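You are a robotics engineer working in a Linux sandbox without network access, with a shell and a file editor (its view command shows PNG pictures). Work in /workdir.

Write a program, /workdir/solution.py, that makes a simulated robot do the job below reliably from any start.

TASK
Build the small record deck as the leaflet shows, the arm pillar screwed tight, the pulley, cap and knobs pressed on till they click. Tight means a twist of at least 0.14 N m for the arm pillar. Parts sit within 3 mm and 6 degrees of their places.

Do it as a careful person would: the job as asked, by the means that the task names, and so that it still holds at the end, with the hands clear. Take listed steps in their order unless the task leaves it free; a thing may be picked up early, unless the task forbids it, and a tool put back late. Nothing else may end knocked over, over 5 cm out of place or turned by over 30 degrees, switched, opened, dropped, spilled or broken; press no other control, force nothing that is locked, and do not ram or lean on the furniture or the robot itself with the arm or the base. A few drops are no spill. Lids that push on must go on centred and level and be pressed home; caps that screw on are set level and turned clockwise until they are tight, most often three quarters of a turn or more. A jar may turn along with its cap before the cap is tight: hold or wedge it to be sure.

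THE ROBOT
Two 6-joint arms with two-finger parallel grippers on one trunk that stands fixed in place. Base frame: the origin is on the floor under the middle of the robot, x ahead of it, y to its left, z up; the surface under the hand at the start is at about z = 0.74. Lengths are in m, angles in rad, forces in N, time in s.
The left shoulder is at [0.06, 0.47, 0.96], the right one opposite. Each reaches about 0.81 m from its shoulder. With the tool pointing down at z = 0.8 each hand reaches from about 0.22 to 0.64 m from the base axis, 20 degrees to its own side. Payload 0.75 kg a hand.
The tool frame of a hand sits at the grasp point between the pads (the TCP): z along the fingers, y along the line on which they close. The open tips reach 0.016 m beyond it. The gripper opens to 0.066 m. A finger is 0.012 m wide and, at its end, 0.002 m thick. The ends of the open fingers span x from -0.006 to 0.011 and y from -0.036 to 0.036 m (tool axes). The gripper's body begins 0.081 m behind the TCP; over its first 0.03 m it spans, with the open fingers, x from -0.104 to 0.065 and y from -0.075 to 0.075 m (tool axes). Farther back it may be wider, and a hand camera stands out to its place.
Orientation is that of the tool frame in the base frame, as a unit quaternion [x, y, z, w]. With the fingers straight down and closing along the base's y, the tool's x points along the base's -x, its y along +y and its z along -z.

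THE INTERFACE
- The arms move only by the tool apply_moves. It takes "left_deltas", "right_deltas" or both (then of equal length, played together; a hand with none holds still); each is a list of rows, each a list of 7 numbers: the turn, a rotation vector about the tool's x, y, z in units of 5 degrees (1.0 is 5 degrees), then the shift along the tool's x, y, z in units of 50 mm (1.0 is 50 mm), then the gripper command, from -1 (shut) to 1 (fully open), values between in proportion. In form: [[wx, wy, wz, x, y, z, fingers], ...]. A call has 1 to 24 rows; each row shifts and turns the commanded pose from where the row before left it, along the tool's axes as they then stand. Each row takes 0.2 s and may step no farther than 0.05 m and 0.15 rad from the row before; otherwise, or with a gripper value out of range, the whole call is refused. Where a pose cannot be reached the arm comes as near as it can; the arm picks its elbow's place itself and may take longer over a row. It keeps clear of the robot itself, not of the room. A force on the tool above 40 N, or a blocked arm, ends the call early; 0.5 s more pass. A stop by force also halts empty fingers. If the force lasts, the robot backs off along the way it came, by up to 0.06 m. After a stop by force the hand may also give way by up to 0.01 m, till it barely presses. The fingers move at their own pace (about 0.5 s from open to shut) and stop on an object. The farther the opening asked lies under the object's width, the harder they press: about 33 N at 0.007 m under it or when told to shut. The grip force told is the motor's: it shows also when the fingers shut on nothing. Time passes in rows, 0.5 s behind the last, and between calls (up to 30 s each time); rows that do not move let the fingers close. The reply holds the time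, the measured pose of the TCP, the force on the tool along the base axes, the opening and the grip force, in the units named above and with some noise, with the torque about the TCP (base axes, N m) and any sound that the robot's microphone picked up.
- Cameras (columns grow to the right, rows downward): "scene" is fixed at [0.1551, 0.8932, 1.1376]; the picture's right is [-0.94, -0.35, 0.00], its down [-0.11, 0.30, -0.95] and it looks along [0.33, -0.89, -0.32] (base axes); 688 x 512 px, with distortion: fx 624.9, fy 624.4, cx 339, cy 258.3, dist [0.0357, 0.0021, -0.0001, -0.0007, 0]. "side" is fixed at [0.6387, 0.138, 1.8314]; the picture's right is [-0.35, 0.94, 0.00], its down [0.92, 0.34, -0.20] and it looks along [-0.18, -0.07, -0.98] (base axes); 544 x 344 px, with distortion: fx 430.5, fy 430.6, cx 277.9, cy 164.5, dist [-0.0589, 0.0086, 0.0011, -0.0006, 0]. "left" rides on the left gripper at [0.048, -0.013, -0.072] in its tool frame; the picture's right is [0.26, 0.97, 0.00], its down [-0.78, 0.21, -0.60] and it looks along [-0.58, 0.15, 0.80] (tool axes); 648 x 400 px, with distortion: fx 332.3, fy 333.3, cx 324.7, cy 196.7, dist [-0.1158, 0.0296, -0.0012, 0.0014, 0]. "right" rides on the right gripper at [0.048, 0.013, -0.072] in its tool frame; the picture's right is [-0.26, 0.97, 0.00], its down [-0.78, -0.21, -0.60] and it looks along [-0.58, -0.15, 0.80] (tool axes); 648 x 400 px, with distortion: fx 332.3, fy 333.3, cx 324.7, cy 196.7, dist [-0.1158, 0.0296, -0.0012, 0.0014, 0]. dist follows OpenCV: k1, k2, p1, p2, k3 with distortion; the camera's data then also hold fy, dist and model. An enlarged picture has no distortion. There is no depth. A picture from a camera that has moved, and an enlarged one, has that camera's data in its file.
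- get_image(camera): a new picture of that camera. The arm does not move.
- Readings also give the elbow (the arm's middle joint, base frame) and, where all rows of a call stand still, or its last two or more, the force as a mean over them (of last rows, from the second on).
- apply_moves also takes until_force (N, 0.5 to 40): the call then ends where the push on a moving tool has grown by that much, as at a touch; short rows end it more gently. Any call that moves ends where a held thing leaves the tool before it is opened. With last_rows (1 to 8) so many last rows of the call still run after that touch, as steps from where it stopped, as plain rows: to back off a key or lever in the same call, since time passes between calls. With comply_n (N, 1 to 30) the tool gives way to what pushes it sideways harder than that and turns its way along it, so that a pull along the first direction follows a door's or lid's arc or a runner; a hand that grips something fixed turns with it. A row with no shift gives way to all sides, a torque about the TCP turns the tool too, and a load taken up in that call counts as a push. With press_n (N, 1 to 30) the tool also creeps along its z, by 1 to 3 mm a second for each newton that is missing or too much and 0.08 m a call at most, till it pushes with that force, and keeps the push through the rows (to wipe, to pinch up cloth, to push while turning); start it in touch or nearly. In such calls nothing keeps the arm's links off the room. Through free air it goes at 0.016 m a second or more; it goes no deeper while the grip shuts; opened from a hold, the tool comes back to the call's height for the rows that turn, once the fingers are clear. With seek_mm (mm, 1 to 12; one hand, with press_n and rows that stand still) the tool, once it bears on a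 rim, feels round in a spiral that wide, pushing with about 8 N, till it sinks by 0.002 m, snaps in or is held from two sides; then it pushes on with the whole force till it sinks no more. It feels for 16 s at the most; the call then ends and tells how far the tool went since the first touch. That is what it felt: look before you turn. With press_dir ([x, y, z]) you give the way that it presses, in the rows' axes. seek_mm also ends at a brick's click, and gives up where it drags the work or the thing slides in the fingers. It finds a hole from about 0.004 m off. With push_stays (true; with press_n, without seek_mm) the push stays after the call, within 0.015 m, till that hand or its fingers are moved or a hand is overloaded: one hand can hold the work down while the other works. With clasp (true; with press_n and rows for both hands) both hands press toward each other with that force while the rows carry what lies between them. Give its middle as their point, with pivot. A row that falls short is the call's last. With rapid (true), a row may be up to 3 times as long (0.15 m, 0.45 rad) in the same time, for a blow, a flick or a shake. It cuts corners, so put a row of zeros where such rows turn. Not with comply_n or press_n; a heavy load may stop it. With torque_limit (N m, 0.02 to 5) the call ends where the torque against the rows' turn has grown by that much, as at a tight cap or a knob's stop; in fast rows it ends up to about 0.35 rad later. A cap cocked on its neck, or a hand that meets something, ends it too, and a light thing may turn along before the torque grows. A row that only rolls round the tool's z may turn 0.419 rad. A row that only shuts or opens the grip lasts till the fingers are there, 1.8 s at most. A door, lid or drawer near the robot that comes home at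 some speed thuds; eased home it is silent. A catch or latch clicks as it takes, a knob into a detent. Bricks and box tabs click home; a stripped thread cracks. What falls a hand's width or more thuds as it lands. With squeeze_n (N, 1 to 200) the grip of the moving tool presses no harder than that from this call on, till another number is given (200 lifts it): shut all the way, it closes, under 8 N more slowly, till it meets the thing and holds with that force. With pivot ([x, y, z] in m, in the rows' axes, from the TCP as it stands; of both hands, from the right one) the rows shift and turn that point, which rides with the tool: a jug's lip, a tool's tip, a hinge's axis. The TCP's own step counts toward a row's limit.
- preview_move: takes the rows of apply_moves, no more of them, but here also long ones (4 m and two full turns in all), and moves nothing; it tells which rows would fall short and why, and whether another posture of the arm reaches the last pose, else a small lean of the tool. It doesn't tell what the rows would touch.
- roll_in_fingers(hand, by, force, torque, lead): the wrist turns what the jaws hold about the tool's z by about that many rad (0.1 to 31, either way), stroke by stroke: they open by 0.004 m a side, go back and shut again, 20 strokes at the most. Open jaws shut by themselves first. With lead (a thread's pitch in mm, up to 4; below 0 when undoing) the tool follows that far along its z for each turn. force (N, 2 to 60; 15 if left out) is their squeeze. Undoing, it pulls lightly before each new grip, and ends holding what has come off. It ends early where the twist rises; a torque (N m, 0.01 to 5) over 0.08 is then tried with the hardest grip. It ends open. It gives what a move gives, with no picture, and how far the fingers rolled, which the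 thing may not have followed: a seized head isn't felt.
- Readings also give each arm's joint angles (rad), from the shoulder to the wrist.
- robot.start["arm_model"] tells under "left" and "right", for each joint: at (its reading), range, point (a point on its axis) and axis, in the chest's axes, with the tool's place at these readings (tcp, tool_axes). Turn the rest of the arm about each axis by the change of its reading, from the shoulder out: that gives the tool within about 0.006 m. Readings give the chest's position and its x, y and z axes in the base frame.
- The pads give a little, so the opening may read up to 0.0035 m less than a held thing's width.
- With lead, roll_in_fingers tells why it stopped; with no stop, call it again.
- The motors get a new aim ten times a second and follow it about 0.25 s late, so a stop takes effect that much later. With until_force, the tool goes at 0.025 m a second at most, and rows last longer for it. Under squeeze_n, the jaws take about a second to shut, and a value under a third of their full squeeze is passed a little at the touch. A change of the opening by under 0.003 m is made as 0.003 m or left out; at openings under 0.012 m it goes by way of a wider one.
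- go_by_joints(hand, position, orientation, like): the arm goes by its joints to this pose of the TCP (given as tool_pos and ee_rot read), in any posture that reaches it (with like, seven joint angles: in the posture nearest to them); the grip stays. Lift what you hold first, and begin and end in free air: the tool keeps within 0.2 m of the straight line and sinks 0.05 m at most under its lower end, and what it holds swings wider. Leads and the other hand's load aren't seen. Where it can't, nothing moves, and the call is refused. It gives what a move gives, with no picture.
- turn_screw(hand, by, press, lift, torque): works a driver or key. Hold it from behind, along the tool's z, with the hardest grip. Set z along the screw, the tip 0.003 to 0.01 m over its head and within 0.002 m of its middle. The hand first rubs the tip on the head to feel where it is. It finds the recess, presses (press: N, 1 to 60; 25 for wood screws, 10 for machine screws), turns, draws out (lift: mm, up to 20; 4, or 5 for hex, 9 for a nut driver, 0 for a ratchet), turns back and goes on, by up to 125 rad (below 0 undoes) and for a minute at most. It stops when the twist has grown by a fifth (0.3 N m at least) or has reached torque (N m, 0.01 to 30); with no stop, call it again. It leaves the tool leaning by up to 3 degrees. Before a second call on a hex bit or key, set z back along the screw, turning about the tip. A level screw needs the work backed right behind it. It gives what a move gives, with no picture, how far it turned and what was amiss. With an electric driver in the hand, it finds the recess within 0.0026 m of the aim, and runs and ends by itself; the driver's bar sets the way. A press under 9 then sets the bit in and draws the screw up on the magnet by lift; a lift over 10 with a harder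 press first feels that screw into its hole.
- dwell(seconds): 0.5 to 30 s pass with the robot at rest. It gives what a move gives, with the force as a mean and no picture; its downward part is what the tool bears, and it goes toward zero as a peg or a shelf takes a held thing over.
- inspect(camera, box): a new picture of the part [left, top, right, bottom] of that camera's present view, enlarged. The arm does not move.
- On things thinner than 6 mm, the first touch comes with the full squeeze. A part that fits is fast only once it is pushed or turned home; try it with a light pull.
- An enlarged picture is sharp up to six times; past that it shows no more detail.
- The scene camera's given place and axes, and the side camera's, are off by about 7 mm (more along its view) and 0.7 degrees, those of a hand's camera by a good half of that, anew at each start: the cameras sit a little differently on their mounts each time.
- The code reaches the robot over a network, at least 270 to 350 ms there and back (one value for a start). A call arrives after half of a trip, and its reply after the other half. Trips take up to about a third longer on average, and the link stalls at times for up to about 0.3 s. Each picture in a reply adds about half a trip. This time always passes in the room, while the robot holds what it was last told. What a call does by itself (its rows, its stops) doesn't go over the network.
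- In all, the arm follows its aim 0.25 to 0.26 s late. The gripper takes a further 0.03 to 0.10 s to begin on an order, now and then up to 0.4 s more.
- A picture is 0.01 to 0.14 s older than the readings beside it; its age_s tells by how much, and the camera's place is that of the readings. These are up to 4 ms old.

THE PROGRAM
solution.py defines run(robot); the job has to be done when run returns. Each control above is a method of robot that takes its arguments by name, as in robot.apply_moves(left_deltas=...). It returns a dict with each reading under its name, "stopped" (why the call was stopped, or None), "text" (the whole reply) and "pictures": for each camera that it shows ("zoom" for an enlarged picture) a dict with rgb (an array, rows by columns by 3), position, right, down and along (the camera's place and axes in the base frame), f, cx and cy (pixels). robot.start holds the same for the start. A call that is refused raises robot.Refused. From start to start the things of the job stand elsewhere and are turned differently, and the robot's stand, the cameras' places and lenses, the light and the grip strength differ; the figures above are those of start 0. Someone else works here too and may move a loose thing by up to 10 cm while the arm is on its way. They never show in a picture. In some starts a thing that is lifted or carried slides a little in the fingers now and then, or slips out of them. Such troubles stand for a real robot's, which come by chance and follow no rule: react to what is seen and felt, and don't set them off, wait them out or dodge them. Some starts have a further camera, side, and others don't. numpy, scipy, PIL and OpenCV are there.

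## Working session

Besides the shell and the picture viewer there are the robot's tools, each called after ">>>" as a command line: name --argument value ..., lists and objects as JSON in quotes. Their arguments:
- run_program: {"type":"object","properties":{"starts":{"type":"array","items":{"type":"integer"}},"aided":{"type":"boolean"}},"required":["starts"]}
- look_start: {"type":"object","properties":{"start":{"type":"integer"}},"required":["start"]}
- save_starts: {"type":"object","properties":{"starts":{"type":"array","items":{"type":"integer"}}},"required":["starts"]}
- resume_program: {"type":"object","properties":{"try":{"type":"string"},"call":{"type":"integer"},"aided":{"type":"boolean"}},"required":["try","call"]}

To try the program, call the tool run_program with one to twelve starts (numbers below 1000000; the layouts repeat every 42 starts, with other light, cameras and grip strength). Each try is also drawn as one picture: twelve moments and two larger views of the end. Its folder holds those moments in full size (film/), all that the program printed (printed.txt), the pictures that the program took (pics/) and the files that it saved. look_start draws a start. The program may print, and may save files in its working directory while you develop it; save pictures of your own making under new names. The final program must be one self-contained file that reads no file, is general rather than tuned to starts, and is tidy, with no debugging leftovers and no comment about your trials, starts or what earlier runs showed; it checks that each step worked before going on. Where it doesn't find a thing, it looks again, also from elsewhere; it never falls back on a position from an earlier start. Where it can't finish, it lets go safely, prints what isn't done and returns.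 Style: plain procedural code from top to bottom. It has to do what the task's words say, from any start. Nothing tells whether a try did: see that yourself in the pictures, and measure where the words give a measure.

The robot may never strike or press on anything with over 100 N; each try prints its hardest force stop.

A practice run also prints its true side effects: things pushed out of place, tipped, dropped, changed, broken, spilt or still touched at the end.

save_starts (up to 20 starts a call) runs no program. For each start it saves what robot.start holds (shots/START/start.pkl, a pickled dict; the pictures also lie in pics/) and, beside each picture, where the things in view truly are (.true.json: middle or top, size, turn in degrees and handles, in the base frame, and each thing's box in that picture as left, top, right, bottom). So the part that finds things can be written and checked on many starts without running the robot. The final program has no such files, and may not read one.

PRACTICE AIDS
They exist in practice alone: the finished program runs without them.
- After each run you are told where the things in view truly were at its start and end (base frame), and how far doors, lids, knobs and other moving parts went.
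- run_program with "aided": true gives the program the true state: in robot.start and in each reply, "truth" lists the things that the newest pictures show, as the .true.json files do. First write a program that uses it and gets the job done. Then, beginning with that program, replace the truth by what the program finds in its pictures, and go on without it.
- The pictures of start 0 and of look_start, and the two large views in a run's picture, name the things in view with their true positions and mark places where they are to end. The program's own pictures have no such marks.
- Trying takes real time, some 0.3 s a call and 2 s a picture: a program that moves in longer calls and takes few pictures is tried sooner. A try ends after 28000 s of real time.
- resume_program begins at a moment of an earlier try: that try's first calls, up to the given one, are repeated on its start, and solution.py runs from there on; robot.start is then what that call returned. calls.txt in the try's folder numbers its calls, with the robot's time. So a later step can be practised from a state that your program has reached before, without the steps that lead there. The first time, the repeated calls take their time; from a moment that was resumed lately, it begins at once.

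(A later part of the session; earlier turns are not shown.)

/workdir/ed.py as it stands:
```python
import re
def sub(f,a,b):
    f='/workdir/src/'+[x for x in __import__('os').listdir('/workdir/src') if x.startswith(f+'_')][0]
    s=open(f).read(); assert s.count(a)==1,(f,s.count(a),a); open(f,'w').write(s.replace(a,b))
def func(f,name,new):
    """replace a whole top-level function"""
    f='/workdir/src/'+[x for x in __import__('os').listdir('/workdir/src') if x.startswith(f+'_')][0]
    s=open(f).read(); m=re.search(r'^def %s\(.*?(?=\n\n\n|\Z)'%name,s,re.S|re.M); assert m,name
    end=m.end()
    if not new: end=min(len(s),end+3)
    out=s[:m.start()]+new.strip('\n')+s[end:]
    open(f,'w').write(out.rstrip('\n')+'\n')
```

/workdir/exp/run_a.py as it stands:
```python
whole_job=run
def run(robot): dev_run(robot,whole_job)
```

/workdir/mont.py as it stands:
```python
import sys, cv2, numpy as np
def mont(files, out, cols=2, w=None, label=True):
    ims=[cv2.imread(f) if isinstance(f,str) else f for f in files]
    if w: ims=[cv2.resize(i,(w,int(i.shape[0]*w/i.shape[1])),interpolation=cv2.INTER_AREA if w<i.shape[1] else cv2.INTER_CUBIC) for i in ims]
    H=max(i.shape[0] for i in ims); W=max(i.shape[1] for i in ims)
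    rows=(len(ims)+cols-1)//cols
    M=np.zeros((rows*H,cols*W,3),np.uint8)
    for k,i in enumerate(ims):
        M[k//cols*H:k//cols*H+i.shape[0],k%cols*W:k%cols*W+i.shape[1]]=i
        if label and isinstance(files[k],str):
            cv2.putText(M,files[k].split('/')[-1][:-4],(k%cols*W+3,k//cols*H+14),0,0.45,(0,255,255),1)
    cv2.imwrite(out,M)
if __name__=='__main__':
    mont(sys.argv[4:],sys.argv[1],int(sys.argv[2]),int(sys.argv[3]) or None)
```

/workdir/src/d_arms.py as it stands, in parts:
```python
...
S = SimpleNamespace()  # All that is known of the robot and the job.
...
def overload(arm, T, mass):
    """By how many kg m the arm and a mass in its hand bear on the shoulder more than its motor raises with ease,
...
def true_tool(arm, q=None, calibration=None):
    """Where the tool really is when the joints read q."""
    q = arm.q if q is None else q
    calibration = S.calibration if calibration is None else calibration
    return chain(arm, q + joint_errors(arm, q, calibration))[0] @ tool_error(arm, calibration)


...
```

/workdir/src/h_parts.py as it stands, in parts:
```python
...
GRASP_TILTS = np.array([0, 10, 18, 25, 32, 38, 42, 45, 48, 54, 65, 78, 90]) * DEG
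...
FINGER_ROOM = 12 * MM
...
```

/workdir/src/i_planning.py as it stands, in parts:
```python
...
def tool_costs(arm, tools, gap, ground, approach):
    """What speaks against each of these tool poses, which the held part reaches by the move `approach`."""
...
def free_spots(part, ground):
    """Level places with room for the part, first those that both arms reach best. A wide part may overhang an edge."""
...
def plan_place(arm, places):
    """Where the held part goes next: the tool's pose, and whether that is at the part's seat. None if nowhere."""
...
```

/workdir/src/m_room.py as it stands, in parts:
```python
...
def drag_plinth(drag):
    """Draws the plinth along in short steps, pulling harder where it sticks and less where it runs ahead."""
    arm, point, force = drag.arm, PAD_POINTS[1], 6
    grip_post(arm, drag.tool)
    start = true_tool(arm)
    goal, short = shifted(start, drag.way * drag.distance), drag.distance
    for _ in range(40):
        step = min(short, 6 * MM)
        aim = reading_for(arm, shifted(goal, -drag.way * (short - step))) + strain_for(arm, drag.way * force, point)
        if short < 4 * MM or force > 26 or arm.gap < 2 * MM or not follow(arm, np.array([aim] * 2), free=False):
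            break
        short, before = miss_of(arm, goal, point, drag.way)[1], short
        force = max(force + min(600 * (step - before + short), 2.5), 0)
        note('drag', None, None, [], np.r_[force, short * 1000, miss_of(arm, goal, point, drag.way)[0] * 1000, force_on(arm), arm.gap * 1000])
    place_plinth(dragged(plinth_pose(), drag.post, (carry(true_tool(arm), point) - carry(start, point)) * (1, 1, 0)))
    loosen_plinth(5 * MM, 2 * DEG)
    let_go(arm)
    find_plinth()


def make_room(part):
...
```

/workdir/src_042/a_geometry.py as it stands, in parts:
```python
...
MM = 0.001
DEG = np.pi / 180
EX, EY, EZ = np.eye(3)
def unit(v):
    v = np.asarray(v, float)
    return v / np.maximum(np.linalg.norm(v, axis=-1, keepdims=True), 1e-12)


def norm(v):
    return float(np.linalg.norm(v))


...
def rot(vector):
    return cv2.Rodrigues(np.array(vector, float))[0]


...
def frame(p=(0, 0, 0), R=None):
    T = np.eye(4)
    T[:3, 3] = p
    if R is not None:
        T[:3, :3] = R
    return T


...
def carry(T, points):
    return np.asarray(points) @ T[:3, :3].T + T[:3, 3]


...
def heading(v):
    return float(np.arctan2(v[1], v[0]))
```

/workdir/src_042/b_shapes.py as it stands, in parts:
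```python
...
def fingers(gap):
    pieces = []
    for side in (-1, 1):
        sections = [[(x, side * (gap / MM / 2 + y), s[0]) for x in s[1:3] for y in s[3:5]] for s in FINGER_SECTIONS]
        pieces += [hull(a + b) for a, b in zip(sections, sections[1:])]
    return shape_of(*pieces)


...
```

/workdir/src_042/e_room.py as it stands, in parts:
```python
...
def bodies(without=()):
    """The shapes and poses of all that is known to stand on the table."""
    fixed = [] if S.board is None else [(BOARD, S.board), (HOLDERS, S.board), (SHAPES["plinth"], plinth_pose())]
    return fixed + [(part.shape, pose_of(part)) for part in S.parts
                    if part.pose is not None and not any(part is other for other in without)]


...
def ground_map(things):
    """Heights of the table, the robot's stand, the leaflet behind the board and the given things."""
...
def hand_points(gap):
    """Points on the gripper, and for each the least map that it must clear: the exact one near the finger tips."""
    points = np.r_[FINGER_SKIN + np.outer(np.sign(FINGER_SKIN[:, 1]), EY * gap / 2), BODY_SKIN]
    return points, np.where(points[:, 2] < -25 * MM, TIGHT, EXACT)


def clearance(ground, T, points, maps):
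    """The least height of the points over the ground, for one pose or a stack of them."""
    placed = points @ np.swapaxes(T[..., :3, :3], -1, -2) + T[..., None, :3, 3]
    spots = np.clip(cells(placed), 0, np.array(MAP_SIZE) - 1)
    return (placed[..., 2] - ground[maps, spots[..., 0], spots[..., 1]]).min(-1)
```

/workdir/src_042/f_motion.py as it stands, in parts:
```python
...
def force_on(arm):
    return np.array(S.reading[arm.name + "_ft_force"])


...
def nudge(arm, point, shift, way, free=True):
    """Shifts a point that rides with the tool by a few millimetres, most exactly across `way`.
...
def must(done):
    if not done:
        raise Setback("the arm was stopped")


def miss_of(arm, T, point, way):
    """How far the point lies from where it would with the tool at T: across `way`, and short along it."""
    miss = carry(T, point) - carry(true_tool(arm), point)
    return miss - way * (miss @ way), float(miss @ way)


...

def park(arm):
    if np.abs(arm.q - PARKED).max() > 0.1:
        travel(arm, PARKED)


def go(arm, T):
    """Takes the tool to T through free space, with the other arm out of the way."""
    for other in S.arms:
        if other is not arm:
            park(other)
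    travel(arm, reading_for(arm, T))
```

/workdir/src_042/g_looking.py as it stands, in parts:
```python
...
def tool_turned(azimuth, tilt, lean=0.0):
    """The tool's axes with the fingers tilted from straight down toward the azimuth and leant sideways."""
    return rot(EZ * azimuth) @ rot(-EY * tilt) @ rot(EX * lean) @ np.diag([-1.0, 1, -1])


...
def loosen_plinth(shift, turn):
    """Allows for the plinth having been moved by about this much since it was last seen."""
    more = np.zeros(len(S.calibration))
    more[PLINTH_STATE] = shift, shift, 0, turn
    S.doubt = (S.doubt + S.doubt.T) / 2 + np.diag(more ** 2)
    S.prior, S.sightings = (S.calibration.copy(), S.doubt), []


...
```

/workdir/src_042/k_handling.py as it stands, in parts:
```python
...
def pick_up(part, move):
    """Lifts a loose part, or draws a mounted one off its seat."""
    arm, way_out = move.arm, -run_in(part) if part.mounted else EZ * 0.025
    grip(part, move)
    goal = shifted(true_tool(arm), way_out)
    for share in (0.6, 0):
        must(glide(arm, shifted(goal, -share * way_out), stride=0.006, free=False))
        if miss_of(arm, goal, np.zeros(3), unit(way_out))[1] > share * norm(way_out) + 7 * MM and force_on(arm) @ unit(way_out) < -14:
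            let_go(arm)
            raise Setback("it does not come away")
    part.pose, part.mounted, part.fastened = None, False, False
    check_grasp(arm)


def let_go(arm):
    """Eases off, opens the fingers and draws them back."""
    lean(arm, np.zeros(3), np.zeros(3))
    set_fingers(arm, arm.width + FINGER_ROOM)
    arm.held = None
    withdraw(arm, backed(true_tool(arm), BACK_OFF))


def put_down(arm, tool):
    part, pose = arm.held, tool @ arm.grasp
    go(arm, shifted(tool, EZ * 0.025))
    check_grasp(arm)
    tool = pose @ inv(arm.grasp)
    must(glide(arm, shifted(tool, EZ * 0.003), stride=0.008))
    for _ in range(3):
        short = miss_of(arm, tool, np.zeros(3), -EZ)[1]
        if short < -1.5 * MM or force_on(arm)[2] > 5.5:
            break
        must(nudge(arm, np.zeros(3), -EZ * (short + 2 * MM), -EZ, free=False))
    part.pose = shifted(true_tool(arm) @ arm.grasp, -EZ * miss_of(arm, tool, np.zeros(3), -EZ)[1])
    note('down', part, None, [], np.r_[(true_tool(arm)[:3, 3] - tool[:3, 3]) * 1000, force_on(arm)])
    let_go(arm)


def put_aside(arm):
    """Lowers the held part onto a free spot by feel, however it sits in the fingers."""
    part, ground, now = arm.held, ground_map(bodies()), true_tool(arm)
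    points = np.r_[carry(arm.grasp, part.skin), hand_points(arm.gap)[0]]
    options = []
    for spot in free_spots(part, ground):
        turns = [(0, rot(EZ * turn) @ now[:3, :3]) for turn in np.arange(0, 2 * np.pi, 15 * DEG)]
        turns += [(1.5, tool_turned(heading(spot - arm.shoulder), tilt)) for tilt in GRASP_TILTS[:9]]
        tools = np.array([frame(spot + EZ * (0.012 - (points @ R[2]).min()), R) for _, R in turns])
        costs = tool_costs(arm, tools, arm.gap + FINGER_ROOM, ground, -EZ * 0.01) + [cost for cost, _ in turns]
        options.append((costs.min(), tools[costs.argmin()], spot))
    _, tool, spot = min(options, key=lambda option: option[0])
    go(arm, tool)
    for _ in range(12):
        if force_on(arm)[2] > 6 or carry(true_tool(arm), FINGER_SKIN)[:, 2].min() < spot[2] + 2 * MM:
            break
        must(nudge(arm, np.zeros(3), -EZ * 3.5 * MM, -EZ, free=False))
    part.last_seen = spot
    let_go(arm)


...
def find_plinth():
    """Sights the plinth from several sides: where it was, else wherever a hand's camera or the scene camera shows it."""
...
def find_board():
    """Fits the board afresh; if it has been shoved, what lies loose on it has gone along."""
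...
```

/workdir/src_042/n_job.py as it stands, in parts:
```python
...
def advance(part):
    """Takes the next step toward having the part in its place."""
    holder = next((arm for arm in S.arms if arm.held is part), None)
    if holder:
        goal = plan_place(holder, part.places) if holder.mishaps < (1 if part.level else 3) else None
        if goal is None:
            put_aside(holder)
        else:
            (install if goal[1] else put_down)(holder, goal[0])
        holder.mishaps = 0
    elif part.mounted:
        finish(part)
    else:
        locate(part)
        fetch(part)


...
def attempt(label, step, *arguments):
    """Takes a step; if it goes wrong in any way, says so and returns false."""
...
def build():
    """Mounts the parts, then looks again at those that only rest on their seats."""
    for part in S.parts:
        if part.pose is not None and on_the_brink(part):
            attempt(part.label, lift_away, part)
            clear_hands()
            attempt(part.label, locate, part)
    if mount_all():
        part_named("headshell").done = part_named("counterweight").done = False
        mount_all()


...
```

```bash
cd /workdir && cat > tmp/e.py <<'E'
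from ed import *
sub('k','''        if miss_of(arm, goal, np.zeros(3), unit(way_out))[1] > share * norm(way_out) + 7 * MM and force_on(arm) @ unit(way_out) < -14:
''','''        short = miss_of(arm, goal, np.zeros(3), unit(way_out))[1] - share * norm(way_out)
        if short > (7 if force_on(arm) @ unit(way_out) < -14 else 20) * MM:
''')
sub('f','''def park(arm):''','''def weighed_down(arm):
    """Whether the arm holds a part so far out that it cannot raise it."""
    return arm.held is not None and arm.held.mass > 0 and overload(arm, true_tool(arm), arm.held.mass) > 0.09


def park(arm):''')
func('k','put_aside','''
def set_down(arm):
    """Lowers the held part by feel onto what is under it and lets go."""
    ground = ground_map(bodies())
    for _ in range(40):
        if force_on(arm)[2] > 6 or clearance(ground, true_tool(arm), *hand_points(arm.gap)) < 2 * MM:
            break
        must(nudge(arm, np.zeros(3), -EZ * 3.5 * MM, -EZ, free=False))
    arm.held.last_seen = true_tool(arm)[:3, 3]
    let_go(arm)


def put_aside(arm):
    """Takes the held part to a free spot and sets it down there, however it sits in the fingers."""
    part, ground, now = arm.held, ground_map(bodies()), true_tool(arm)
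    points = np.r_[carry(arm.grasp, part.skin), hand_points(arm.gap)[0]]
    options = []
    for spot in free_spots(part, ground):
        turns = [(0, rot(EZ * turn) @ now[:3, :3]) for turn in np.arange(0, 2 * np.pi, 15 * DEG)]
        turns += [(1.5, tool_turned(heading(spot - arm.shoulder), tilt)) for tilt in GRASP_TILTS[:9]]
        tools = np.array([frame(spot + EZ * (0.012 - (points @ R[2]).min()), R) for _, R in turns])
        costs = tool_costs(arm, tools, arm.gap + FINGER_ROOM, ground, -EZ * 0.01) + [cost for cost, _ in turns]
        options.append((costs.min(), tools[costs.argmin()]))
    go(arm, min(options, key=lambda option: option[0])[1])
    set_down(arm)
''')
sub('n','''        goal = plan_place(holder, part.places) if holder.mishaps < (1 if part.level else 3) else None
''','''        persist = holder.mishaps < (1 if part.level else 3) or weighed_down(holder)
        goal = plan_place(holder, part.places) if persist else None
''')
sub('n','''    find_plinth()
    find_board()
''','''    if any(weighed_down(arm) for arm in S.arms):  # It cannot make way for the other hand, so it must look for itself.
        return loosen_plinth(3 * MM, 1 * DEG)
    find_plinth()
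    find_board()
''')
func('n','clear_hand','''
def clear_hand(arm, at_once):
    if arm.held and arm.held.pose is not None:
        let_go(arm)
    elif arm.held:
        (set_down if at_once or weighed_down(arm) else put_aside)(arm)
    park(arm)
''')
sub('n','''        for _ in range(3):
            if attempt(arm.name + " hand", clear_hand, arm):
''','''        for at_once in (False, False, True, True):
            if attempt(arm.name + " hand", clear_hand, arm, at_once):
''')
E
PYTHONPATH=. python3 tmp/e.py && grep -n "mishaps" src/*.py; W=200 ./lg 042_start37 8headshell 9counterweight 'close|plinth edge' | cut -c1-200 | head -150
```

```text
src/g_looking.py:206:        arm = SimpleNamespace(name=name, shoulder=SHOULDERS[name], held=None, grasp=None, mishaps=0, opening=FULL_GAP,
src/h_parts.py:49:        mishaps=np.zeros((2, len(grasps.poses))), efforts=0, doubts=0, vain_searches=0, looked_ahead=False)
src/i_planning.py:120:    ahead, places = (seat_costs(part, part.grasps, ground)[0], None) if to_seat else (0 * part.mishaps, [])
src/i_planning.py:125:        start = start + lifting_costs(part, tools) + part.grasps.costs + part.mishaps
src/k_handling.py:338:    first = (EZ if part.level else unit(pull)) * (1.4 + 0.7 * arm.mishaps) * MM
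src/n_job.py:74:        persist = holder.mishaps < (1 if part.level else 3) or weighed_down(holder)
src/n_job.py:80:        holder.mishaps = 0
src/n_job.py:91:        part.mishaps[S.arms.index(part.move.arm), part.move.grasp] += 0.1
src/n_job.py:99:        arm.mishaps = arm.mishaps + 1 if arm.held else 0
627 CHECKPOINT 8headshell 627
632 #399 examine headshell merit 0.53 edge 0.74 n 547 at [398.9 -291.38 761.77] axis [-0. 0.03 1.] 
634 #400 direction headshell 39.52543
634 #401 direction headshell 74.94922
634 #402 direction headshell 109.591125
634 #403 plan headshell ('right', 33, (0.1), (0.26))
637 #404 measure headshell merit 0.65 edge 0.81 n 251 moved [-0.11 0.44 -0.58 1.73 -0.76 0.5] 
644 #409 measure headshell merit 0.59 edge 0.68 n 219 moved [0.51 0.11 -1.31 0.4 -0.46 0.4] 
644 #410 measure headshell merit 0.65 edge 0.72 n 165 moved [1.19 -0.48 -0.6 -2.87 -2.64 1.54] 
647 #411 measure headshell merit 0.57 edge 0.68 n 204 moved [0.35 -0.41 -1.5 -0.34 -0.8 -0.23] 
647 #412 measure headshell merit 0.63 edge 0.74 n 201 moved [0.4 2.73 -2.78 9.16 -1.28 -0.66] 
648 #413 measure arm merit 0.55 edge 0.69 n 74 moved [-0.15 -0.38 -0.09 0.17 0.04 -0.56] 
650 #414 measure arm merit 0.48 edge 0.65 n 75 moved [-0.12 -0.38 -0.08 0.18 0.03 -0.6] 
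650 #415 measure headshell merit 0.51 edge 0.58 n 106 moved [-0.21 0.23 -0.07 0.41 0.01 0.34] 
650 #416 measure headshell merit 0.57 edge 0.68 n 109 moved [-0.28 2.7 -0.5 7.78 -0.43 -0.16] 
658 #424 slide headshell [11.83 12.69 0.73 -0.02 0.34 -4.2 -2.7 0.2]
659 #425 slide headshell [9.83 10.97 0.4 -0.01 -0.02 2.8 1.4 1.8]
660 #426 slide headshell [7.83 7.96 -0.73 0.01 2.15 -9.4 -7.6 1.]
661 #427 slide headshell [1.83 6.49 -2.71 0.06 2.31 -11.1 -12.8 4.9]
662 #428 slide headshell [-3. 6.16 -6.49 0.16 2.16 -10.8 -15.1 4.3]
663 #429 lean headshell [5.85 -0.6 -8.9 -0.2 1.44]
663 #430 tried headshell [-0.36 0.01 0.18 6.16 0.32 0.68 0.55]
672 #436 slide headshell [13.39 14.34 1.38 -0.04 2.12 0.2 -0.3 0.3]
676 #441 slide headshell [11.99 13.36 -0.51 0.02 -1.48 -4.3 -1.9 1.2]
684 #450 slide headshell [13.79 15.48 -0.23 0.01 -0.13 -5.5 -3.2 -0.8]
685 #451 slide headshell [11.79 12.67 0.71 -0.01 -1.17 -7.4 -6. 0.7]
690 #457 slide headshell [12.9 13.99 0.1 -0. 0.44 6.1 3.3 0.1]
691 #458 slide headshell [10.9 11.39 0.2 -0. -1.48 -8.7 -6.6 0.1]
692 #459 slide headshell [8.9 11.29 -1.95 0.06 -2.61 -10.1 -10.7 -0.2]
693 #460 slide headshell [6.9 11.17 -2.68 0.08 -2.62 0.3 -4.2 1.]
693 #461 tried headshell [0. 0. 1.4 11.17 -0.51 1.83 0.42]
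706 #470 slide headshell [12.29 12.64 1.17 -0.03 -0.65 -1.9 -1.2 1.5]
715 #479 slide headshell [12.1 13.73 0.77 -0.02 1.47 2.6 1.1 1.1]
724 #488 slide headshell [12.63 14.41 -0.3 0.01 -0.42 -8.5 -6.8 -1.1]
725 #489 slide headshell [10.63 11.71 0.27 -0. -0.88 2.4 1.1 1.1]
726 #490 slide headshell [8.63 11.5 -0.42 0.01 -0.76 -3.9 -4.1 2.3]
727 #491 slide headshell [6.63 11.51 -2.04 0.05 -0.24 -11.2 -12.2 1.9]
727 #492 tried headshell [0. 0.01 -1.4 11.51 0.41 -0.31 0.13]
738 #500 slide headshell [11.98 13.46 0.09 -0. 0.65 4.5 2.7 1.2]
739 #501 slide headshell [9.98 11.27 -1.04 0.03 -0.43 -9.8 -9.2 0.4]
740 #502 slide headshell [7.98 11.26 -2.86 0.07 0.41 -11.2 -11.3 0.8]
741 #503 slide headshell [5.98 10.88 -4.25 0.11 0.31 -10.9 -12.3 1.9]
741 #504 tried headshell [1.21 -0.03 0.7 10.88 0.67 -0.07 0.32]
749 #509 slide headshell [11.86 11.58 -0.23 0.01 -0.1 -8. -6. 1.]
750 #510 slide headshell [9.58 11.46 -0.78 0.02 0.42 -10. -8.1 1.6]
751 #511 slide headshell [7.58 11.38 -2.71 0.07 0.45 -9.4 -11.3 2.]
751 #512 tried headshell [-1.21 0.04 -0.7 11.38 0.1 0.23 0.23]
763 #521 slide headshell [13. 14.24 1.14 -0.03 0.19 6.7 3.8 -0.4]
770 #529 slide headshell [12.73 13.09 -0.69 0.02 0.21 4.7 3.1 1.8]
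771 #530 slide headshell [10.73 10.97 -0.42 0.01 0.28 -9.1 -7.5 0.6]
772 #531 slide headshell [8.73 9.77 -1.56 0.04 0.97 -9.9 -9. 0.7]
773 #532 slide headshell [6.73 7.08 -2.14 0.05 0.89 -10.1 -7.1 0.7]
774 #533 slide headshell [0.73 6.3 -4.94 0.12 0.99 -12.4 -13.6 2.8]
775 #534 lean headshell [6.04 -2. -8.5 2.1 -0.73]
775 #535 tried headshell [1.21 -0.02 -0.7 6.3 0.32 0.28 -0.03]
788 #544 slide headshell [12.75 13.01 -0.33 0. 1.12 -9.9 -6.7 -0.1]
793 #550 slide headshell [12.61 14.43 0.03 -0. -0.07 -0.9 -1. 0.2]
794 #551 slide headshell [10.61 12.03 0. 0. -0.44 -8.7 -5.9 1.3]
795 #552 slide headshell [8.61 10.95 0.04 0. -0.4 -7.6 -7. 1.7]
796 #553 slide headshell [6.61 10.95 -0.26 0.01 -0.39 -8.3 -8.4 0.2]
796 #554 tried headshell [-1.21 0.03 0.7 10.95 0.25 -0.17 0.27]
800 #555 SETBACK plinth headshell: it did not go on
804 #556 plinth edge 0.80 n 244 moved [0.04 0.06 -0.13 0.07 -0.01 0.08] 
806 #557 plinth edge 0.83 n 172 moved [-0.35 -0. 0.09 -0.02 0. -0.07] 
808 #558 plinth edge 0.78 n 99 moved [0.03 0.06 0.24 0. -0.01 0.] 
810 #559 plinth edge 0.00 n 0 moved [0. 0. 0. 0. 0. 0.] 
812 #560 plinth edge 0.00 n 0 moved [0. 0. 0. 0. 0. 0.] 
814 #561 plinth edge 0.66 n 80 moved [-0.08 -0.25 0.71 -0.07 -0.02 -0.01] 
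816 #562 plinth edge 0.00 n 0 moved [0. 0. 0. 0. 0. 0.] 
816 #563 board plinth [0.05 3.76 0.65 0. 0. 0.03]
825 #564 plinth edge 0.68 n 143 moved [0.42 0.25 0.14 0.02 -0.03 0.] 
827 #565 plinth edge 0.68 n 94 moved [0.02 -0.05 -0.26 -0.04 -0.01 0.01] 
829 #566 plinth edge 0.00 n 0 moved [0. 0. 0. 0. 0. 0.] 
831 #567 plinth edge 0.67 n 96 moved [-0. -0.39 -0.4 -0.03 -0.05 0.02] 
833 #568 plinth edge 0.55 n 90 moved [0.58 0.22 -0.21 -0.03 -0.02 -0.06] 
835 #569 plinth edge 0.89 n 63 moved [-0.05 -0.29 -0.15 -0.04 0.01 -0.01] 
839 #570 examine headshell merit 0.62 edge 0.70 n 489 at [575.42 -258.43 765.4] axis [-0.8 -0.18 0.58] 
841 #571 direction headshell 53.771282
841 #572 direction headshell 93.059784
841 #573 direction headshell 113.1118
841 #574 plan headshell ('right', 17, (0.02), (0.2))
843 #575 measure headshell merit 0.64 edge 0.74 n 260 moved [0.7 0.29 -0.74 0.43 -0.94 0.3] 
850 #580 measure headshell merit 0.53 edge 0.74 n 262 moved [-1.21 -0.14 0.44 -0.2 1.55 -0.04] 
850 #581 measure headshell merit 0.54 edge 0.70 n 206 moved [-1.2 -0.64 0.58 -1.93 1.09 -1.06] 
853 #582 measure headshell merit 0.58 edge 0.66 n 243 moved [0.2 0.65 -1.06 0.9 -0.9 -0.05] 
853 #583 measure headshell merit 0.58 edge 0.67 n 242 moved [0.26 0.68 -1.12 0.97 -1.14 -0.09] 
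854 #584 measure arm merit 0.52 edge 0.67 n 77 moved [-0.08 0.32 0.05 -0.1 0.04 -0.64] 
856 #585 measure arm merit 0.49 edge 0.64 n 76 moved [-0.07 0.32 0.05 -0.1 0.02 -0.54] 
856 #586 measure headshell merit 0.52 edge 0.61 n 129 moved [-0.13 0.14 -0.39 0.23 -0.06 0.21] 
856 #587 measure headshell merit 0.56 edge 0.65 n 114 moved [-0.17 2.68 -1.2 7. -0.66 -0.73] 
862 #594 slide headshell [12.68 14.19 -0.44 0.01 0.31 2.9 2.1 1.2]
863 #595 slide headshell [10.68 12.39 -0.37 0.01 0.36 -9.1 -7.2 1.3]
864 #596 slide headshell [8.68 12.31 -0.74 0.02 0.3 -3.7 -4.7 1.1]
864 #597 tried headshell [-0.36 0.01 0.18 12.31 0.33 -0.47 0.19]
873 #603 slide headshell [11.38 12.49 0.39 -0.01 1.56 -7.2 -5.5 1.4]
874 #604 slide headshell [9.38 12.36 -1.69 0.04 1.99 -8.8 -10.6 1.5]
875 #605 slide headshell [7.38 11.97 -2.88 0.07 0.83 -8.9 -11.3 0.7]
875 #606 tried headshell [0. 0. 1.4 11.97 0.25 -0.1 0.84]
884 #612 slide headshell [11.09 12.31 0.51 -0.01 0.29 -2.1 -3.8 1.1]
885 #613 slide headshell [9.09 11.99 -1.7 0.04 1. -8.8 -9.8 1.9]
886 #614 slide headshell [7.09 11.97 -2.71 0.07 0.9 -8.3 -10. 2.1]
886 #615 tried headshell [-0. -0.01 -1.4 11.97 0.68 -0.49 0.4]
893 #619 slide headshell [13.18 12.42 1.77 -0.04 0.35 -5.9 -4. 2.]
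894 #620 slide headshell [10.42 11.91 0.03 -0. 0.23 -9. -8.7 2.2]
895 #621 slide headshell [8.42 12.08 -1.81 0.04 0.03 -10.5 -10.7 1.8]
895 #622 tried headshell [1.21 -0.03 0.7 12.08 0.63 0.14 0.76]
904 #628 slide headshell [11.12 12.12 -0.32 0.01 0.07 -8.3 -6.1 1.5]
905 #629 slide headshell [9.12 11.92 -1.18 0.03 0.12 -8.5 -8.1 2.7]
906 #630 slide headshell [7.12 12.19 -3.31 0.08 0.37 -9.2 -10.4 1.5]
906 #631 tried headshell [-1.21 0.03 -0.7 12.19 0.73 0.1 0.43]
918 #640 slide headshell [12.46 13.21 0.85 -0.02 0.76 5.3 2.6 0.2]
922 #645 slide headshell [13.48 14.18 0.02 -0. -0.5 4.6 2.2 0.4]
923 #646 slide headshell [11.48 13. 0.62 -0.02 -0.06 1. -0.7 0.8]
924 #647 slide headshell [9.48 12.09 -0.14 0. -0.12 -8.6 -9.3 2.]
925 #648 slide headshell [7.48 11.97 -1.26 0.03 -0.22 -7.2 -8.1 0.7]
925 #649 tried headshell [1.21 -0.03 -0.7 11.97 0.43 -0.34 0.26]
937 #658 slide headshell [12.1 12.82 -0.43 0.01 -0.63 1.6 0.5 1.2]
938 #659 slide headshell [10.1 12.11 -0.63 0.02 2.57 -8.7 -7.9 2.3]
939 #660 slide headshell [8.1 11.8 -2.17 0.06 1.62 -7.6 -8. 0.4]
939 #661 tried headshell [-1.21 0.03 0.7 11.8 0.52 -0.51 0.23]
943 #662 SETBACK plinth headshell: it did not go on
947 #663 plinth edge 0.76 n 241 moved [0.25 0.76 -0.15 0.1 -0.01 0.02] 
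949 #664 plinth edge 0.82 n 181 moved [-0.63 0.05 -0.09 0.02 0.04 -0.07] 
951 #665 plinth edge 0.79 n 133 moved [0.18 0.18 0.28 -0. -0.04 0.03] 
953 #666 plinth edge 0.00 n 0 moved [0. 0. 0. 0. 0. 0.] 
955 #667 plinth edge 0.00 n 0 moved [0. 0. 0. 0. 0. 0.] 
957 #668 plinth edge 0.63 n 70 moved [-0.06 -0.18 0.47 -0.05 -0.02 -0.01] 
959 #669 plinth edge 0.00 n 0 moved [0. 0. 0. 0. 0. 0.] 
959 #670 board plinth [-0.95 -0.08 -0.02 0. 0. -0.13]
968 #671 plinth edge 0.78 n 41 moved [-0.08 -0.14 -0.21 -0.03 -0.01 0.02] 
970 #672 plinth edge 0.64 n 143 moved [0.07 0.11 0.13 0.02 0.01 -0.01] 
972 #673 plinth edge 0.61 n 143 moved [0.12 -0.01 -0.06 -0. -0.01 -0.01] 
974 #674 plinth edge 0.67 n 97 moved [0.15 -0.06 -0.23 -0.03 -0.02 -0.01] 
976 #675 plinth edge 0.00 n 0 moved [0. 0. 0. 0. 0. 0.] 
978 #676 plinth edge 0.00 n 0 moved [0. 0. 0. 0. 0. 0.] 
980 #677 plinth edge 0.88 n 72 moved [0.33 -0.25 -0.12 -0.02 -0.03 -0.03] 
984 #678 examine headshell merit 0.59 edge 0.68 n 539 at [576.79 -269.37 764.71] axis [-0.8 -0.16 0.58] 
986 #679 direction headshell 53.633686
986 #680 direction headshell 92.57066
986 #681 direction headshell 118.66829
986 #682 plan headshell ('right', 22, (0.03), (0.2))
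988 #683 measure headshell merit 0.63 edge 0.78 n 240 moved [0.39 0.86 -0.14 0.53 0.74 1.14] 
995 #688 measure headshell merit 0.58 edge 0.77 n 230 moved [-0.92 -0.1 -0.2 0.01 0.44 -0.06] 
995 #689 measure headshell merit 0.59 edge 0.75 n 179 moved [-0.84 -0.57 2.14 -1.33 -5.43 -1.2] 
998 #690 measure headshell merit 0.60 edge 0.67 n 212 moved [0.22 1.48 -1.52 1.58 -0.57 0.07] 
998 #691 measure headshell merit 0.63 edge 0.74 n 209 moved [0.29 3.57 -2.28 8.21 -1.24 -0.57] 
999 #692 measure arm merit 0.51 edge 0.67 n 76 moved [0.03 0.22 0.02 -0.03 0.06 0.74] 
1001 #693 measure arm merit 0.50 edge 0.64 n 76 moved [0.06 0.28 0.01 -0.02 0.04 0.76] 
1001 #694 measure headshell merit 0.55 edge 0.64 n 115 moved [-0.05 0.16 0.28 0.39 -0.23 0.5] 
1001 #695 measure headshell merit 0.57 edge 0.67 n 116 moved [0.04 0.89 0.19 2.61 -0.71 0.63] 
```

```bash
cd /workdir && W=200 ./lg 042_start37 8headshell 9counterweight 'close|plinth edge' | cut -c1-200 | tail -n +151 | grep -v slide; python3 mont.py tmp/m.png 3 600 runs/042_start37/n/41[1256]_*.jpg runs/042_start37/n/41[34]_*.jpg
```

```text
1006 #702 tried headshell [-0.36 0. 0.17 12.09 -0.05 0.3 -0.12]
1015 #709 tried headshell [0. 0. 1.4 12.31 0.26 0.29 0.48]
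1028 #719 lean headshell [-1.5 -0.3 -5.6 -1.1 3.87]
1028 #720 tried headshell [-0. -0. -1.4 2.19 0.31 0.09 -0.18]
1034 #721 plinth edge 0.85 n 76 moved [0.05 0.47 0.1 -0.01 -0. -0.25] 
1034 #722 measure arm merit 0.40 edge 0.73 n 19 moved [-0.01 0.01 -0.03 0.04 -0. -0.18] 
1035 #723 measure headshell merit 0.38 edge 0.69 n 393 moved [1.22 1.44 -0.57 3.14 1.35 1.53] 
1035 #724 seated headshell [1.19 -114.03 -7.37]
1035 #725 error headshell [-0.71 1.65 3.74]
```

View /workdir/tmp/m.png

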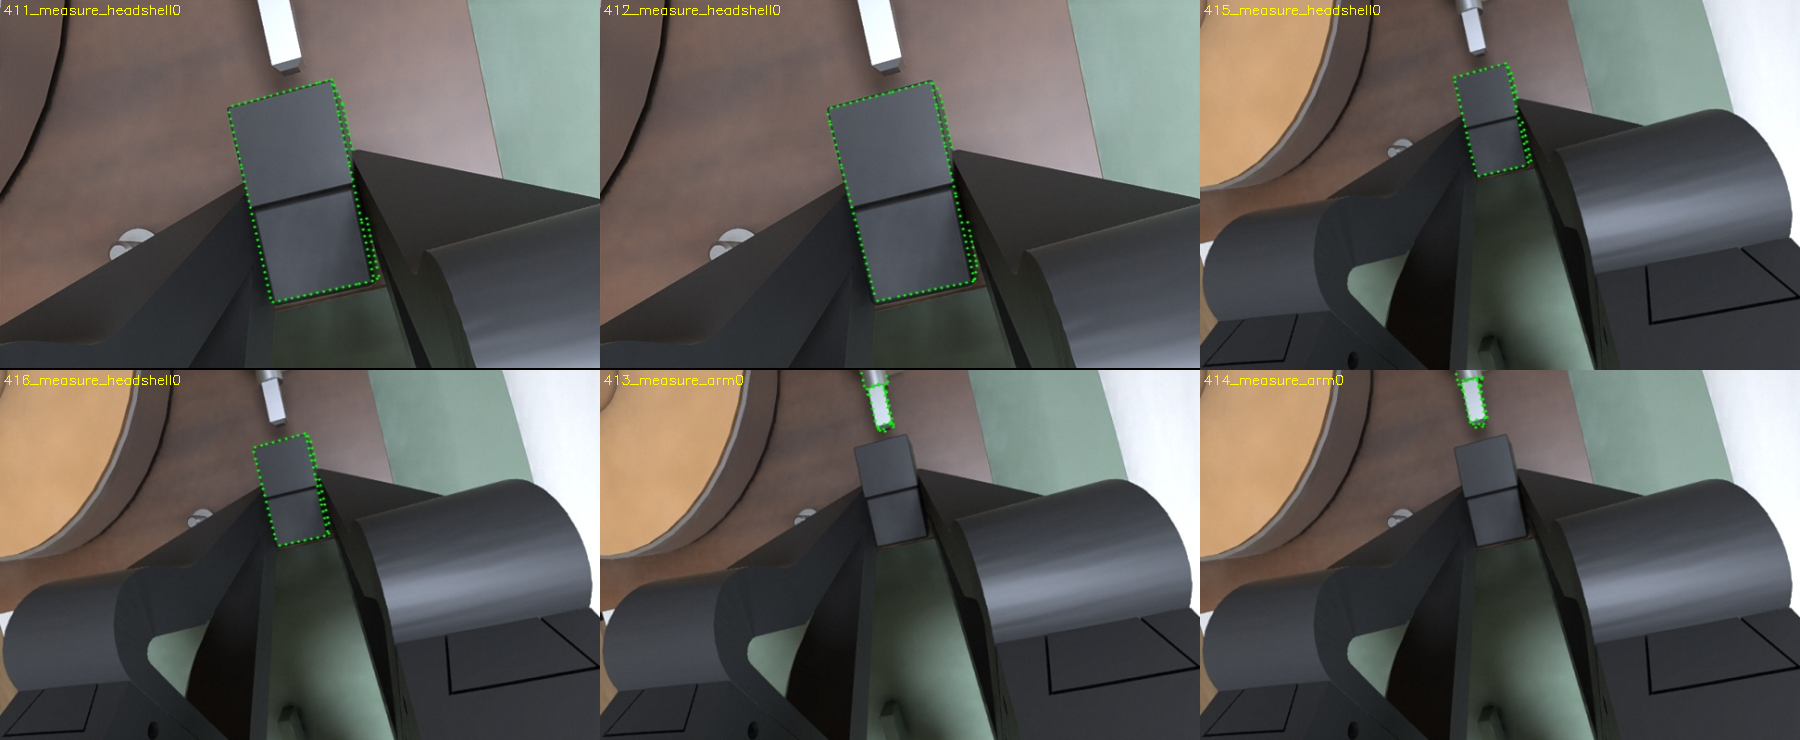

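```bash
cd /workdir && W=200 ./lg 042_start39 1idler 2spindle 'close|plinth edge' | cut -c1-160 | head -120
```

```text
157 CHECKPOINT 1idler 157
162 #64 examine idler merit 0.80 edge 0.84 n 760 at [463.39 304.11 757.02] axis [0.03 0.49 0.87] 
162 #65 plan idler ('left', 20, (0.23), (0.57))
164 #66 measure idler merit 0.77 edge 0.86 n 458 moved [0.22 0.23 0.39 0.28 0.01 -0.02] 
171 #71 measure idler merit 0.79 edge 0.89 n 489 moved [-0.1 0.5 0.57 0.21 -0.02 0.02] 
171 #72 measure idler merit 0.79 edge 0.89 n 489 moved [-0.1 0.5 0.56 0.21 -0.02 0.03] 
174 #73 measure idler merit 0.68 edge 0.91 n 477 moved [0.03 -0.24 0.57 -0.22 0.05 -0.01] 
174 #74 measure idler merit 0.68 edge 0.91 n 477 moved [0.03 -0.24 0.57 -0.22 0.05 -0.03] 
175 #75 plinth edge 0.78 n 193 moved [-0.76 -1.2 -0.43 -0.12 0.27 0.01] 
177 #76 plinth edge 0.79 n 199 moved [-0.44 -0.24 0.12 -0.06 0.17 0.04] 
177 #77 measure idler merit 0.71 edge 0.89 n 213 moved [0.05 -0. -0.28 0.07 0.07 0.01] 
177 #78 measure idler merit 0.71 edge 0.89 n 213 moved [0.06 -0. -0.28 0.07 0.07 0.01] 
179 #81 slide idler [13.8 14.13 -1.1 0.55 0. -5.8 3.8 2.]
182 #85 slide idler [11.48 13.88 -0.35 0.26 0. 2.1 -2.7 1.]
183 #86 slide idler [9.48 13.14 -1.06 0.6 0. 2.2 -2.7 1.4]
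185 #89 slide idler [11.19 13.62 -1.1 0.28 0. 3.4 -3.7 0.5]
189 #94 slide idler [12.04 11.96 0.5 0.3 -0. 5. -5.1 -0.1]
190 #95 slide idler [9.96 11.09 0.39 0.54 -0. 3.9 -2.5 0.2]
191 #96 slide idler [7.96 10.94 -0.13 0.97 -0. 2.1 -0.9 4.9]
192 #97 slide idler [5.96 10.5 -0.84 1.44 0. 1.2 1.1 10.5]
193 #98 slide idler [3.96 9.89 -1.46 2.01 0. 2.1 -2. 10.5]
193 #99 tried idler [-0.19 0.16 0. 9.89 0.88 0.57 -0.77]
205 #108 slide idler [13.64 16.37 -0.76 -0.11 0. -4.9 4.3 0.5]
206 #109 slide idler [11.64 17.03 -1.65 0.72 0. -7.9 6.5 1.9]
206 #110 tried idler [-1.06 0.92 0. 17.03 1.53 1.63 -0.1]
217 #118 slide idler [12.62 14.54 -0.4 0.4 0. 3.6 -3.5 0.1]
218 #119 slide idler [10.62 11.63 -0.39 0.26 0. -6.7 5.2 1.9]
219 #120 slide idler [8.62 11.59 -1.03 0.84 0. 2.1 -2. 7.]
220 #121 slide idler [6.62 11.34 -1.25 1.09 0. 1.3 -0.7 11.1]
221 #122 slide idler [4.62 11.2 -1.57 1.42 0. -0.4 0.6 12.5]
221 #123 tried idler [1.06 -0.92 -0. 11.2 0.69 0.9 -0.23]
230 #129 slide idler [12.71 13.44 -0.35 0. 0. 4.2 -3.6 4.1]
231 #130 slide idler [10.71 13.45 -0.48 0.12 0. -5.8 5.5 3.]
232 #131 slide idler [8.71 12.06 -1.29 1.31 0. 5.9 -6.2 5.8]
233 #132 slide idler [6.71 10.9 -0.72 2.24 -0. 6.1 -7.2 7.]
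234 #133 slide idler [4.71 10.61 -0.51 2.42 -0. 2.8 -3. 5.7]
234 #134 tried idler [0.27 1.37 -0. 10.61 1.02 0.81 0.11]
238 #135 SETBACK plinth idler wheel: it did not go on
242 #136 plinth edge 0.76 n 385 moved [-1.24 1.12 0.01 0.05 0.16 1.09] 
244 #137 plinth edge 0.79 n 265 moved [-0.3 0.2 0.08 0.03 0.03 0.02] 
246 #138 plinth edge 0.78 n 291 moved [-0.2 0.41 0.2 0.05 0.04 -0.01] 
248 #139 plinth edge 0.00 n 0 moved [0. 0. 0. 0. 0. 0.] 
250 #140 plinth edge 0.00 n 0 moved [0. 0. 0. 0. 0. 0.] 
252 #141 plinth edge 0.00 n 0 moved [0. 0. 0. 0. 0. 0.] 
254 #142 plinth edge 0.00 n 0 moved [0. 0. 0. 0. 0. 0.] 
254 #143 board plinth [-3.82 -1.89 -2.21 0. 0. 0.18]
258 #144 measure idler merit 0.27 edge 0.25 n 451 moved [0.4 -0.3 2.07 3.41 2.31 -0.04] 
258 #145 measure idler merit 0.76 edge 0.92 n 185 moved [-1.43 1.4 -1.11 13.33 11.53 -0.05] 
259 #146 plinth edge 0.73 n 223 moved [-0.89 0.12 0.35 -0.02 0.08 0.15] 
261 #147 plinth edge 0.79 n 300 moved [-1.5 -0.72 0.51 -0.28 0.11 -0.31] 
261 #148 measure idler merit 0.48 edge 0.87 n 88 moved [0.24 -0.13 -0.1 -0.04 -0.12 0.03] 
261 #149 measure idler merit 0.48 edge 0.88 n 89 moved [0.36 -0.17 -0.09 -0.07 -0.17 0.08] 
270 #158 slide idler [16.74 18.96 -0.21 0.28 -0. -0.1 -0.2 -2.3]
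271 #159 slide idler [14.74 17.25 0.66 -0.58 -0. 3.1 -3.3 -3.5]
272 #160 slide idler [12.74 17.32 0.78 -0.55 -0. -0.8 2.2 1.1]
273 #161 slide idler [10.74 17.3 -0.19 0.9 -0. -1.8 2.4 1.6]
273 #162 tried idler [-0.15 0.17 -0. 17.3 0.35 1. 0.33]
281 #168 slide idler [11.25 12.52 -0.08 -0.22 0. 2. -1.6 0.1]
282 #169 slide idler [9.25 12.02 0.23 0.74 -0. -2.8 5.6 5.4]
283 #170 slide idler [7.25 11.55 -0.23 0.99 -0. -4.4 3.7 4.2]
284 #171 slide idler [5.25 11. -0.39 1.21 -0. 8.4 -7.1 2.]
284 #172 tried idler [-1.38 1.58 -0. 11. 0.99 0.97 -0.14]
287 #173 SETBACK plinth idler wheel: it did not go on
291 #174 plinth edge 0.78 n 367 moved [-0.22 0.27 -0.06 0.01 0.16 0.11] 
293 #175 plinth edge 0.75 n 267 moved [-0.04 -0.02 -0.01 0. 0.01 -0.] 
295 #176 plinth edge 0.79 n 275 moved [-0.15 0.2 0.11 0.03 0.02 -0.01] 
297 #177 plinth edge 0.00 n 0 moved [0. 0. 0. 0. 0. 0.] 
299 #178 plinth edge 0.00 n 0 moved [0. 0. 0. 0. 0. 0.] 
301 #179 plinth edge 0.00 n 0 moved [0. 0. 0. 0. 0. 0.] 
303 #180 plinth edge 0.00 n 0 moved [0. 0. 0. 0. 0. 0.] 
303 #181 board plinth [1.69 -0.66 -1.17 0. 0. -0.16]
307 #182 measure idler merit 0.51 edge 0.92 n 192 moved [-0.07 0.19 -0.92 1.96 0.05 -0.06] 
307 #183 measure idler merit 0.51 edge 0.93 n 192 moved [-0.08 0.21 -0.96 2.13 0.09 -0.09] 
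310 #184 down idler [-0.55 0.13 0.26 -4.1 4.2 5.8]
317 #185 examine idler merit 0.82 edge 0.88 n 720 at [516.82 11.26 794.17] axis [-0. 0. 1.] 
317 #186 plan idler ('right', 38, (0.41), (0.59))
321 #187 measure idler merit 0.77 edge 0.87 n 462 moved [-1.09 0.93 0.36 0.61 0.04 0.] 
329 #193 measure idler merit 0.77 edge 0.90 n 489 moved [-0.71 -0.34 0.06 0.02 0.22 0.01] 
329 #194 measure idler merit 0.77 edge 0.89 n 488 moved [-0.71 -0.34 0.07 0.02 0.23 0.01] 
331 #195 measure idler merit 0.78 edge 0.91 n 484 moved [-0.73 -0.02 0.15 0.08 0.14 0.01] 
331 #196 measure idler merit 0.78 edge 0.91 n 484 moved [-0.74 -0.02 0.16 0.08 0.14 0.02] 
332 #197 plinth edge 0.78 n 190 moved [-0.28 0.91 -0.17 0.26 0.24 0.01] 
334 #198 plinth edge 0.74 n 160 moved [-0.16 0.62 0.1 0.13 -0.02 -0.04] 
334 #199 measure idler merit 0.80 edge 0.90 n 222 moved [-0.03 -0.02 -0.3 0.02 0.12 -0.] 
334 #200 measure idler merit 0.80 edge 0.90 n 222 moved [-0.04 -0.03 -0.3 0.03 0.13 -0.01] 
341 #208 slide idler [12.49 13.3 -0.33 -0.1 -0. -4.6 -5.5 0.6]
342 #209 slide idler [10.49 12.81 -0.9 -0.74 -0. 2.7 2.9 1.3]
344 #212 slide idler [11.12 13.51 -0.78 -1.02 -0. -7.5 -9.1 0.3]
351 #220 slide idler [11.77 11.16 0.36 0.84 0. 4.1 4.2 0.3]
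352 #221 slide idler [9.16 8.77 0.26 0.55 0. 6.2 7.3 0.6]
353 #222 slide idler [2.77 3.18 0.75 0.21 0. 5.1 6.7 0.5]
354 #223 slide idler [-3. -0.9 0.7 0.22 0. 3.1 5.3 4.4]
354 #224 tried idler [-0.19 -0.17 -0. -0.9 -0.18 -0.23 -0.48]
360 #225 plinth edge 0.87 n 222 moved [-0.46 0.14 -0.14 0.05 0.07 -0.1] 
361 #226 measure idler merit 0.78 edge 0.89 n 431 moved [0.1 -0.44 0.3 0.09 -0.15 0.] 
361 #227 seated idler [-65.56 48.32 3.5]
361 #228 error idler [0.3 0.46 0.17]
```

```bash
cd /workdir; rm -rf runs/0[0-3]*/n runs/0[0-3]*/pics runs/0[0-3]*/film runs/042*/n runs/042*/pics runs/042*/film runs/043*/pics; du -sh runs; ./mk exp/run_a.py
```

```text
1.1G	runs
2716 solution.py
```

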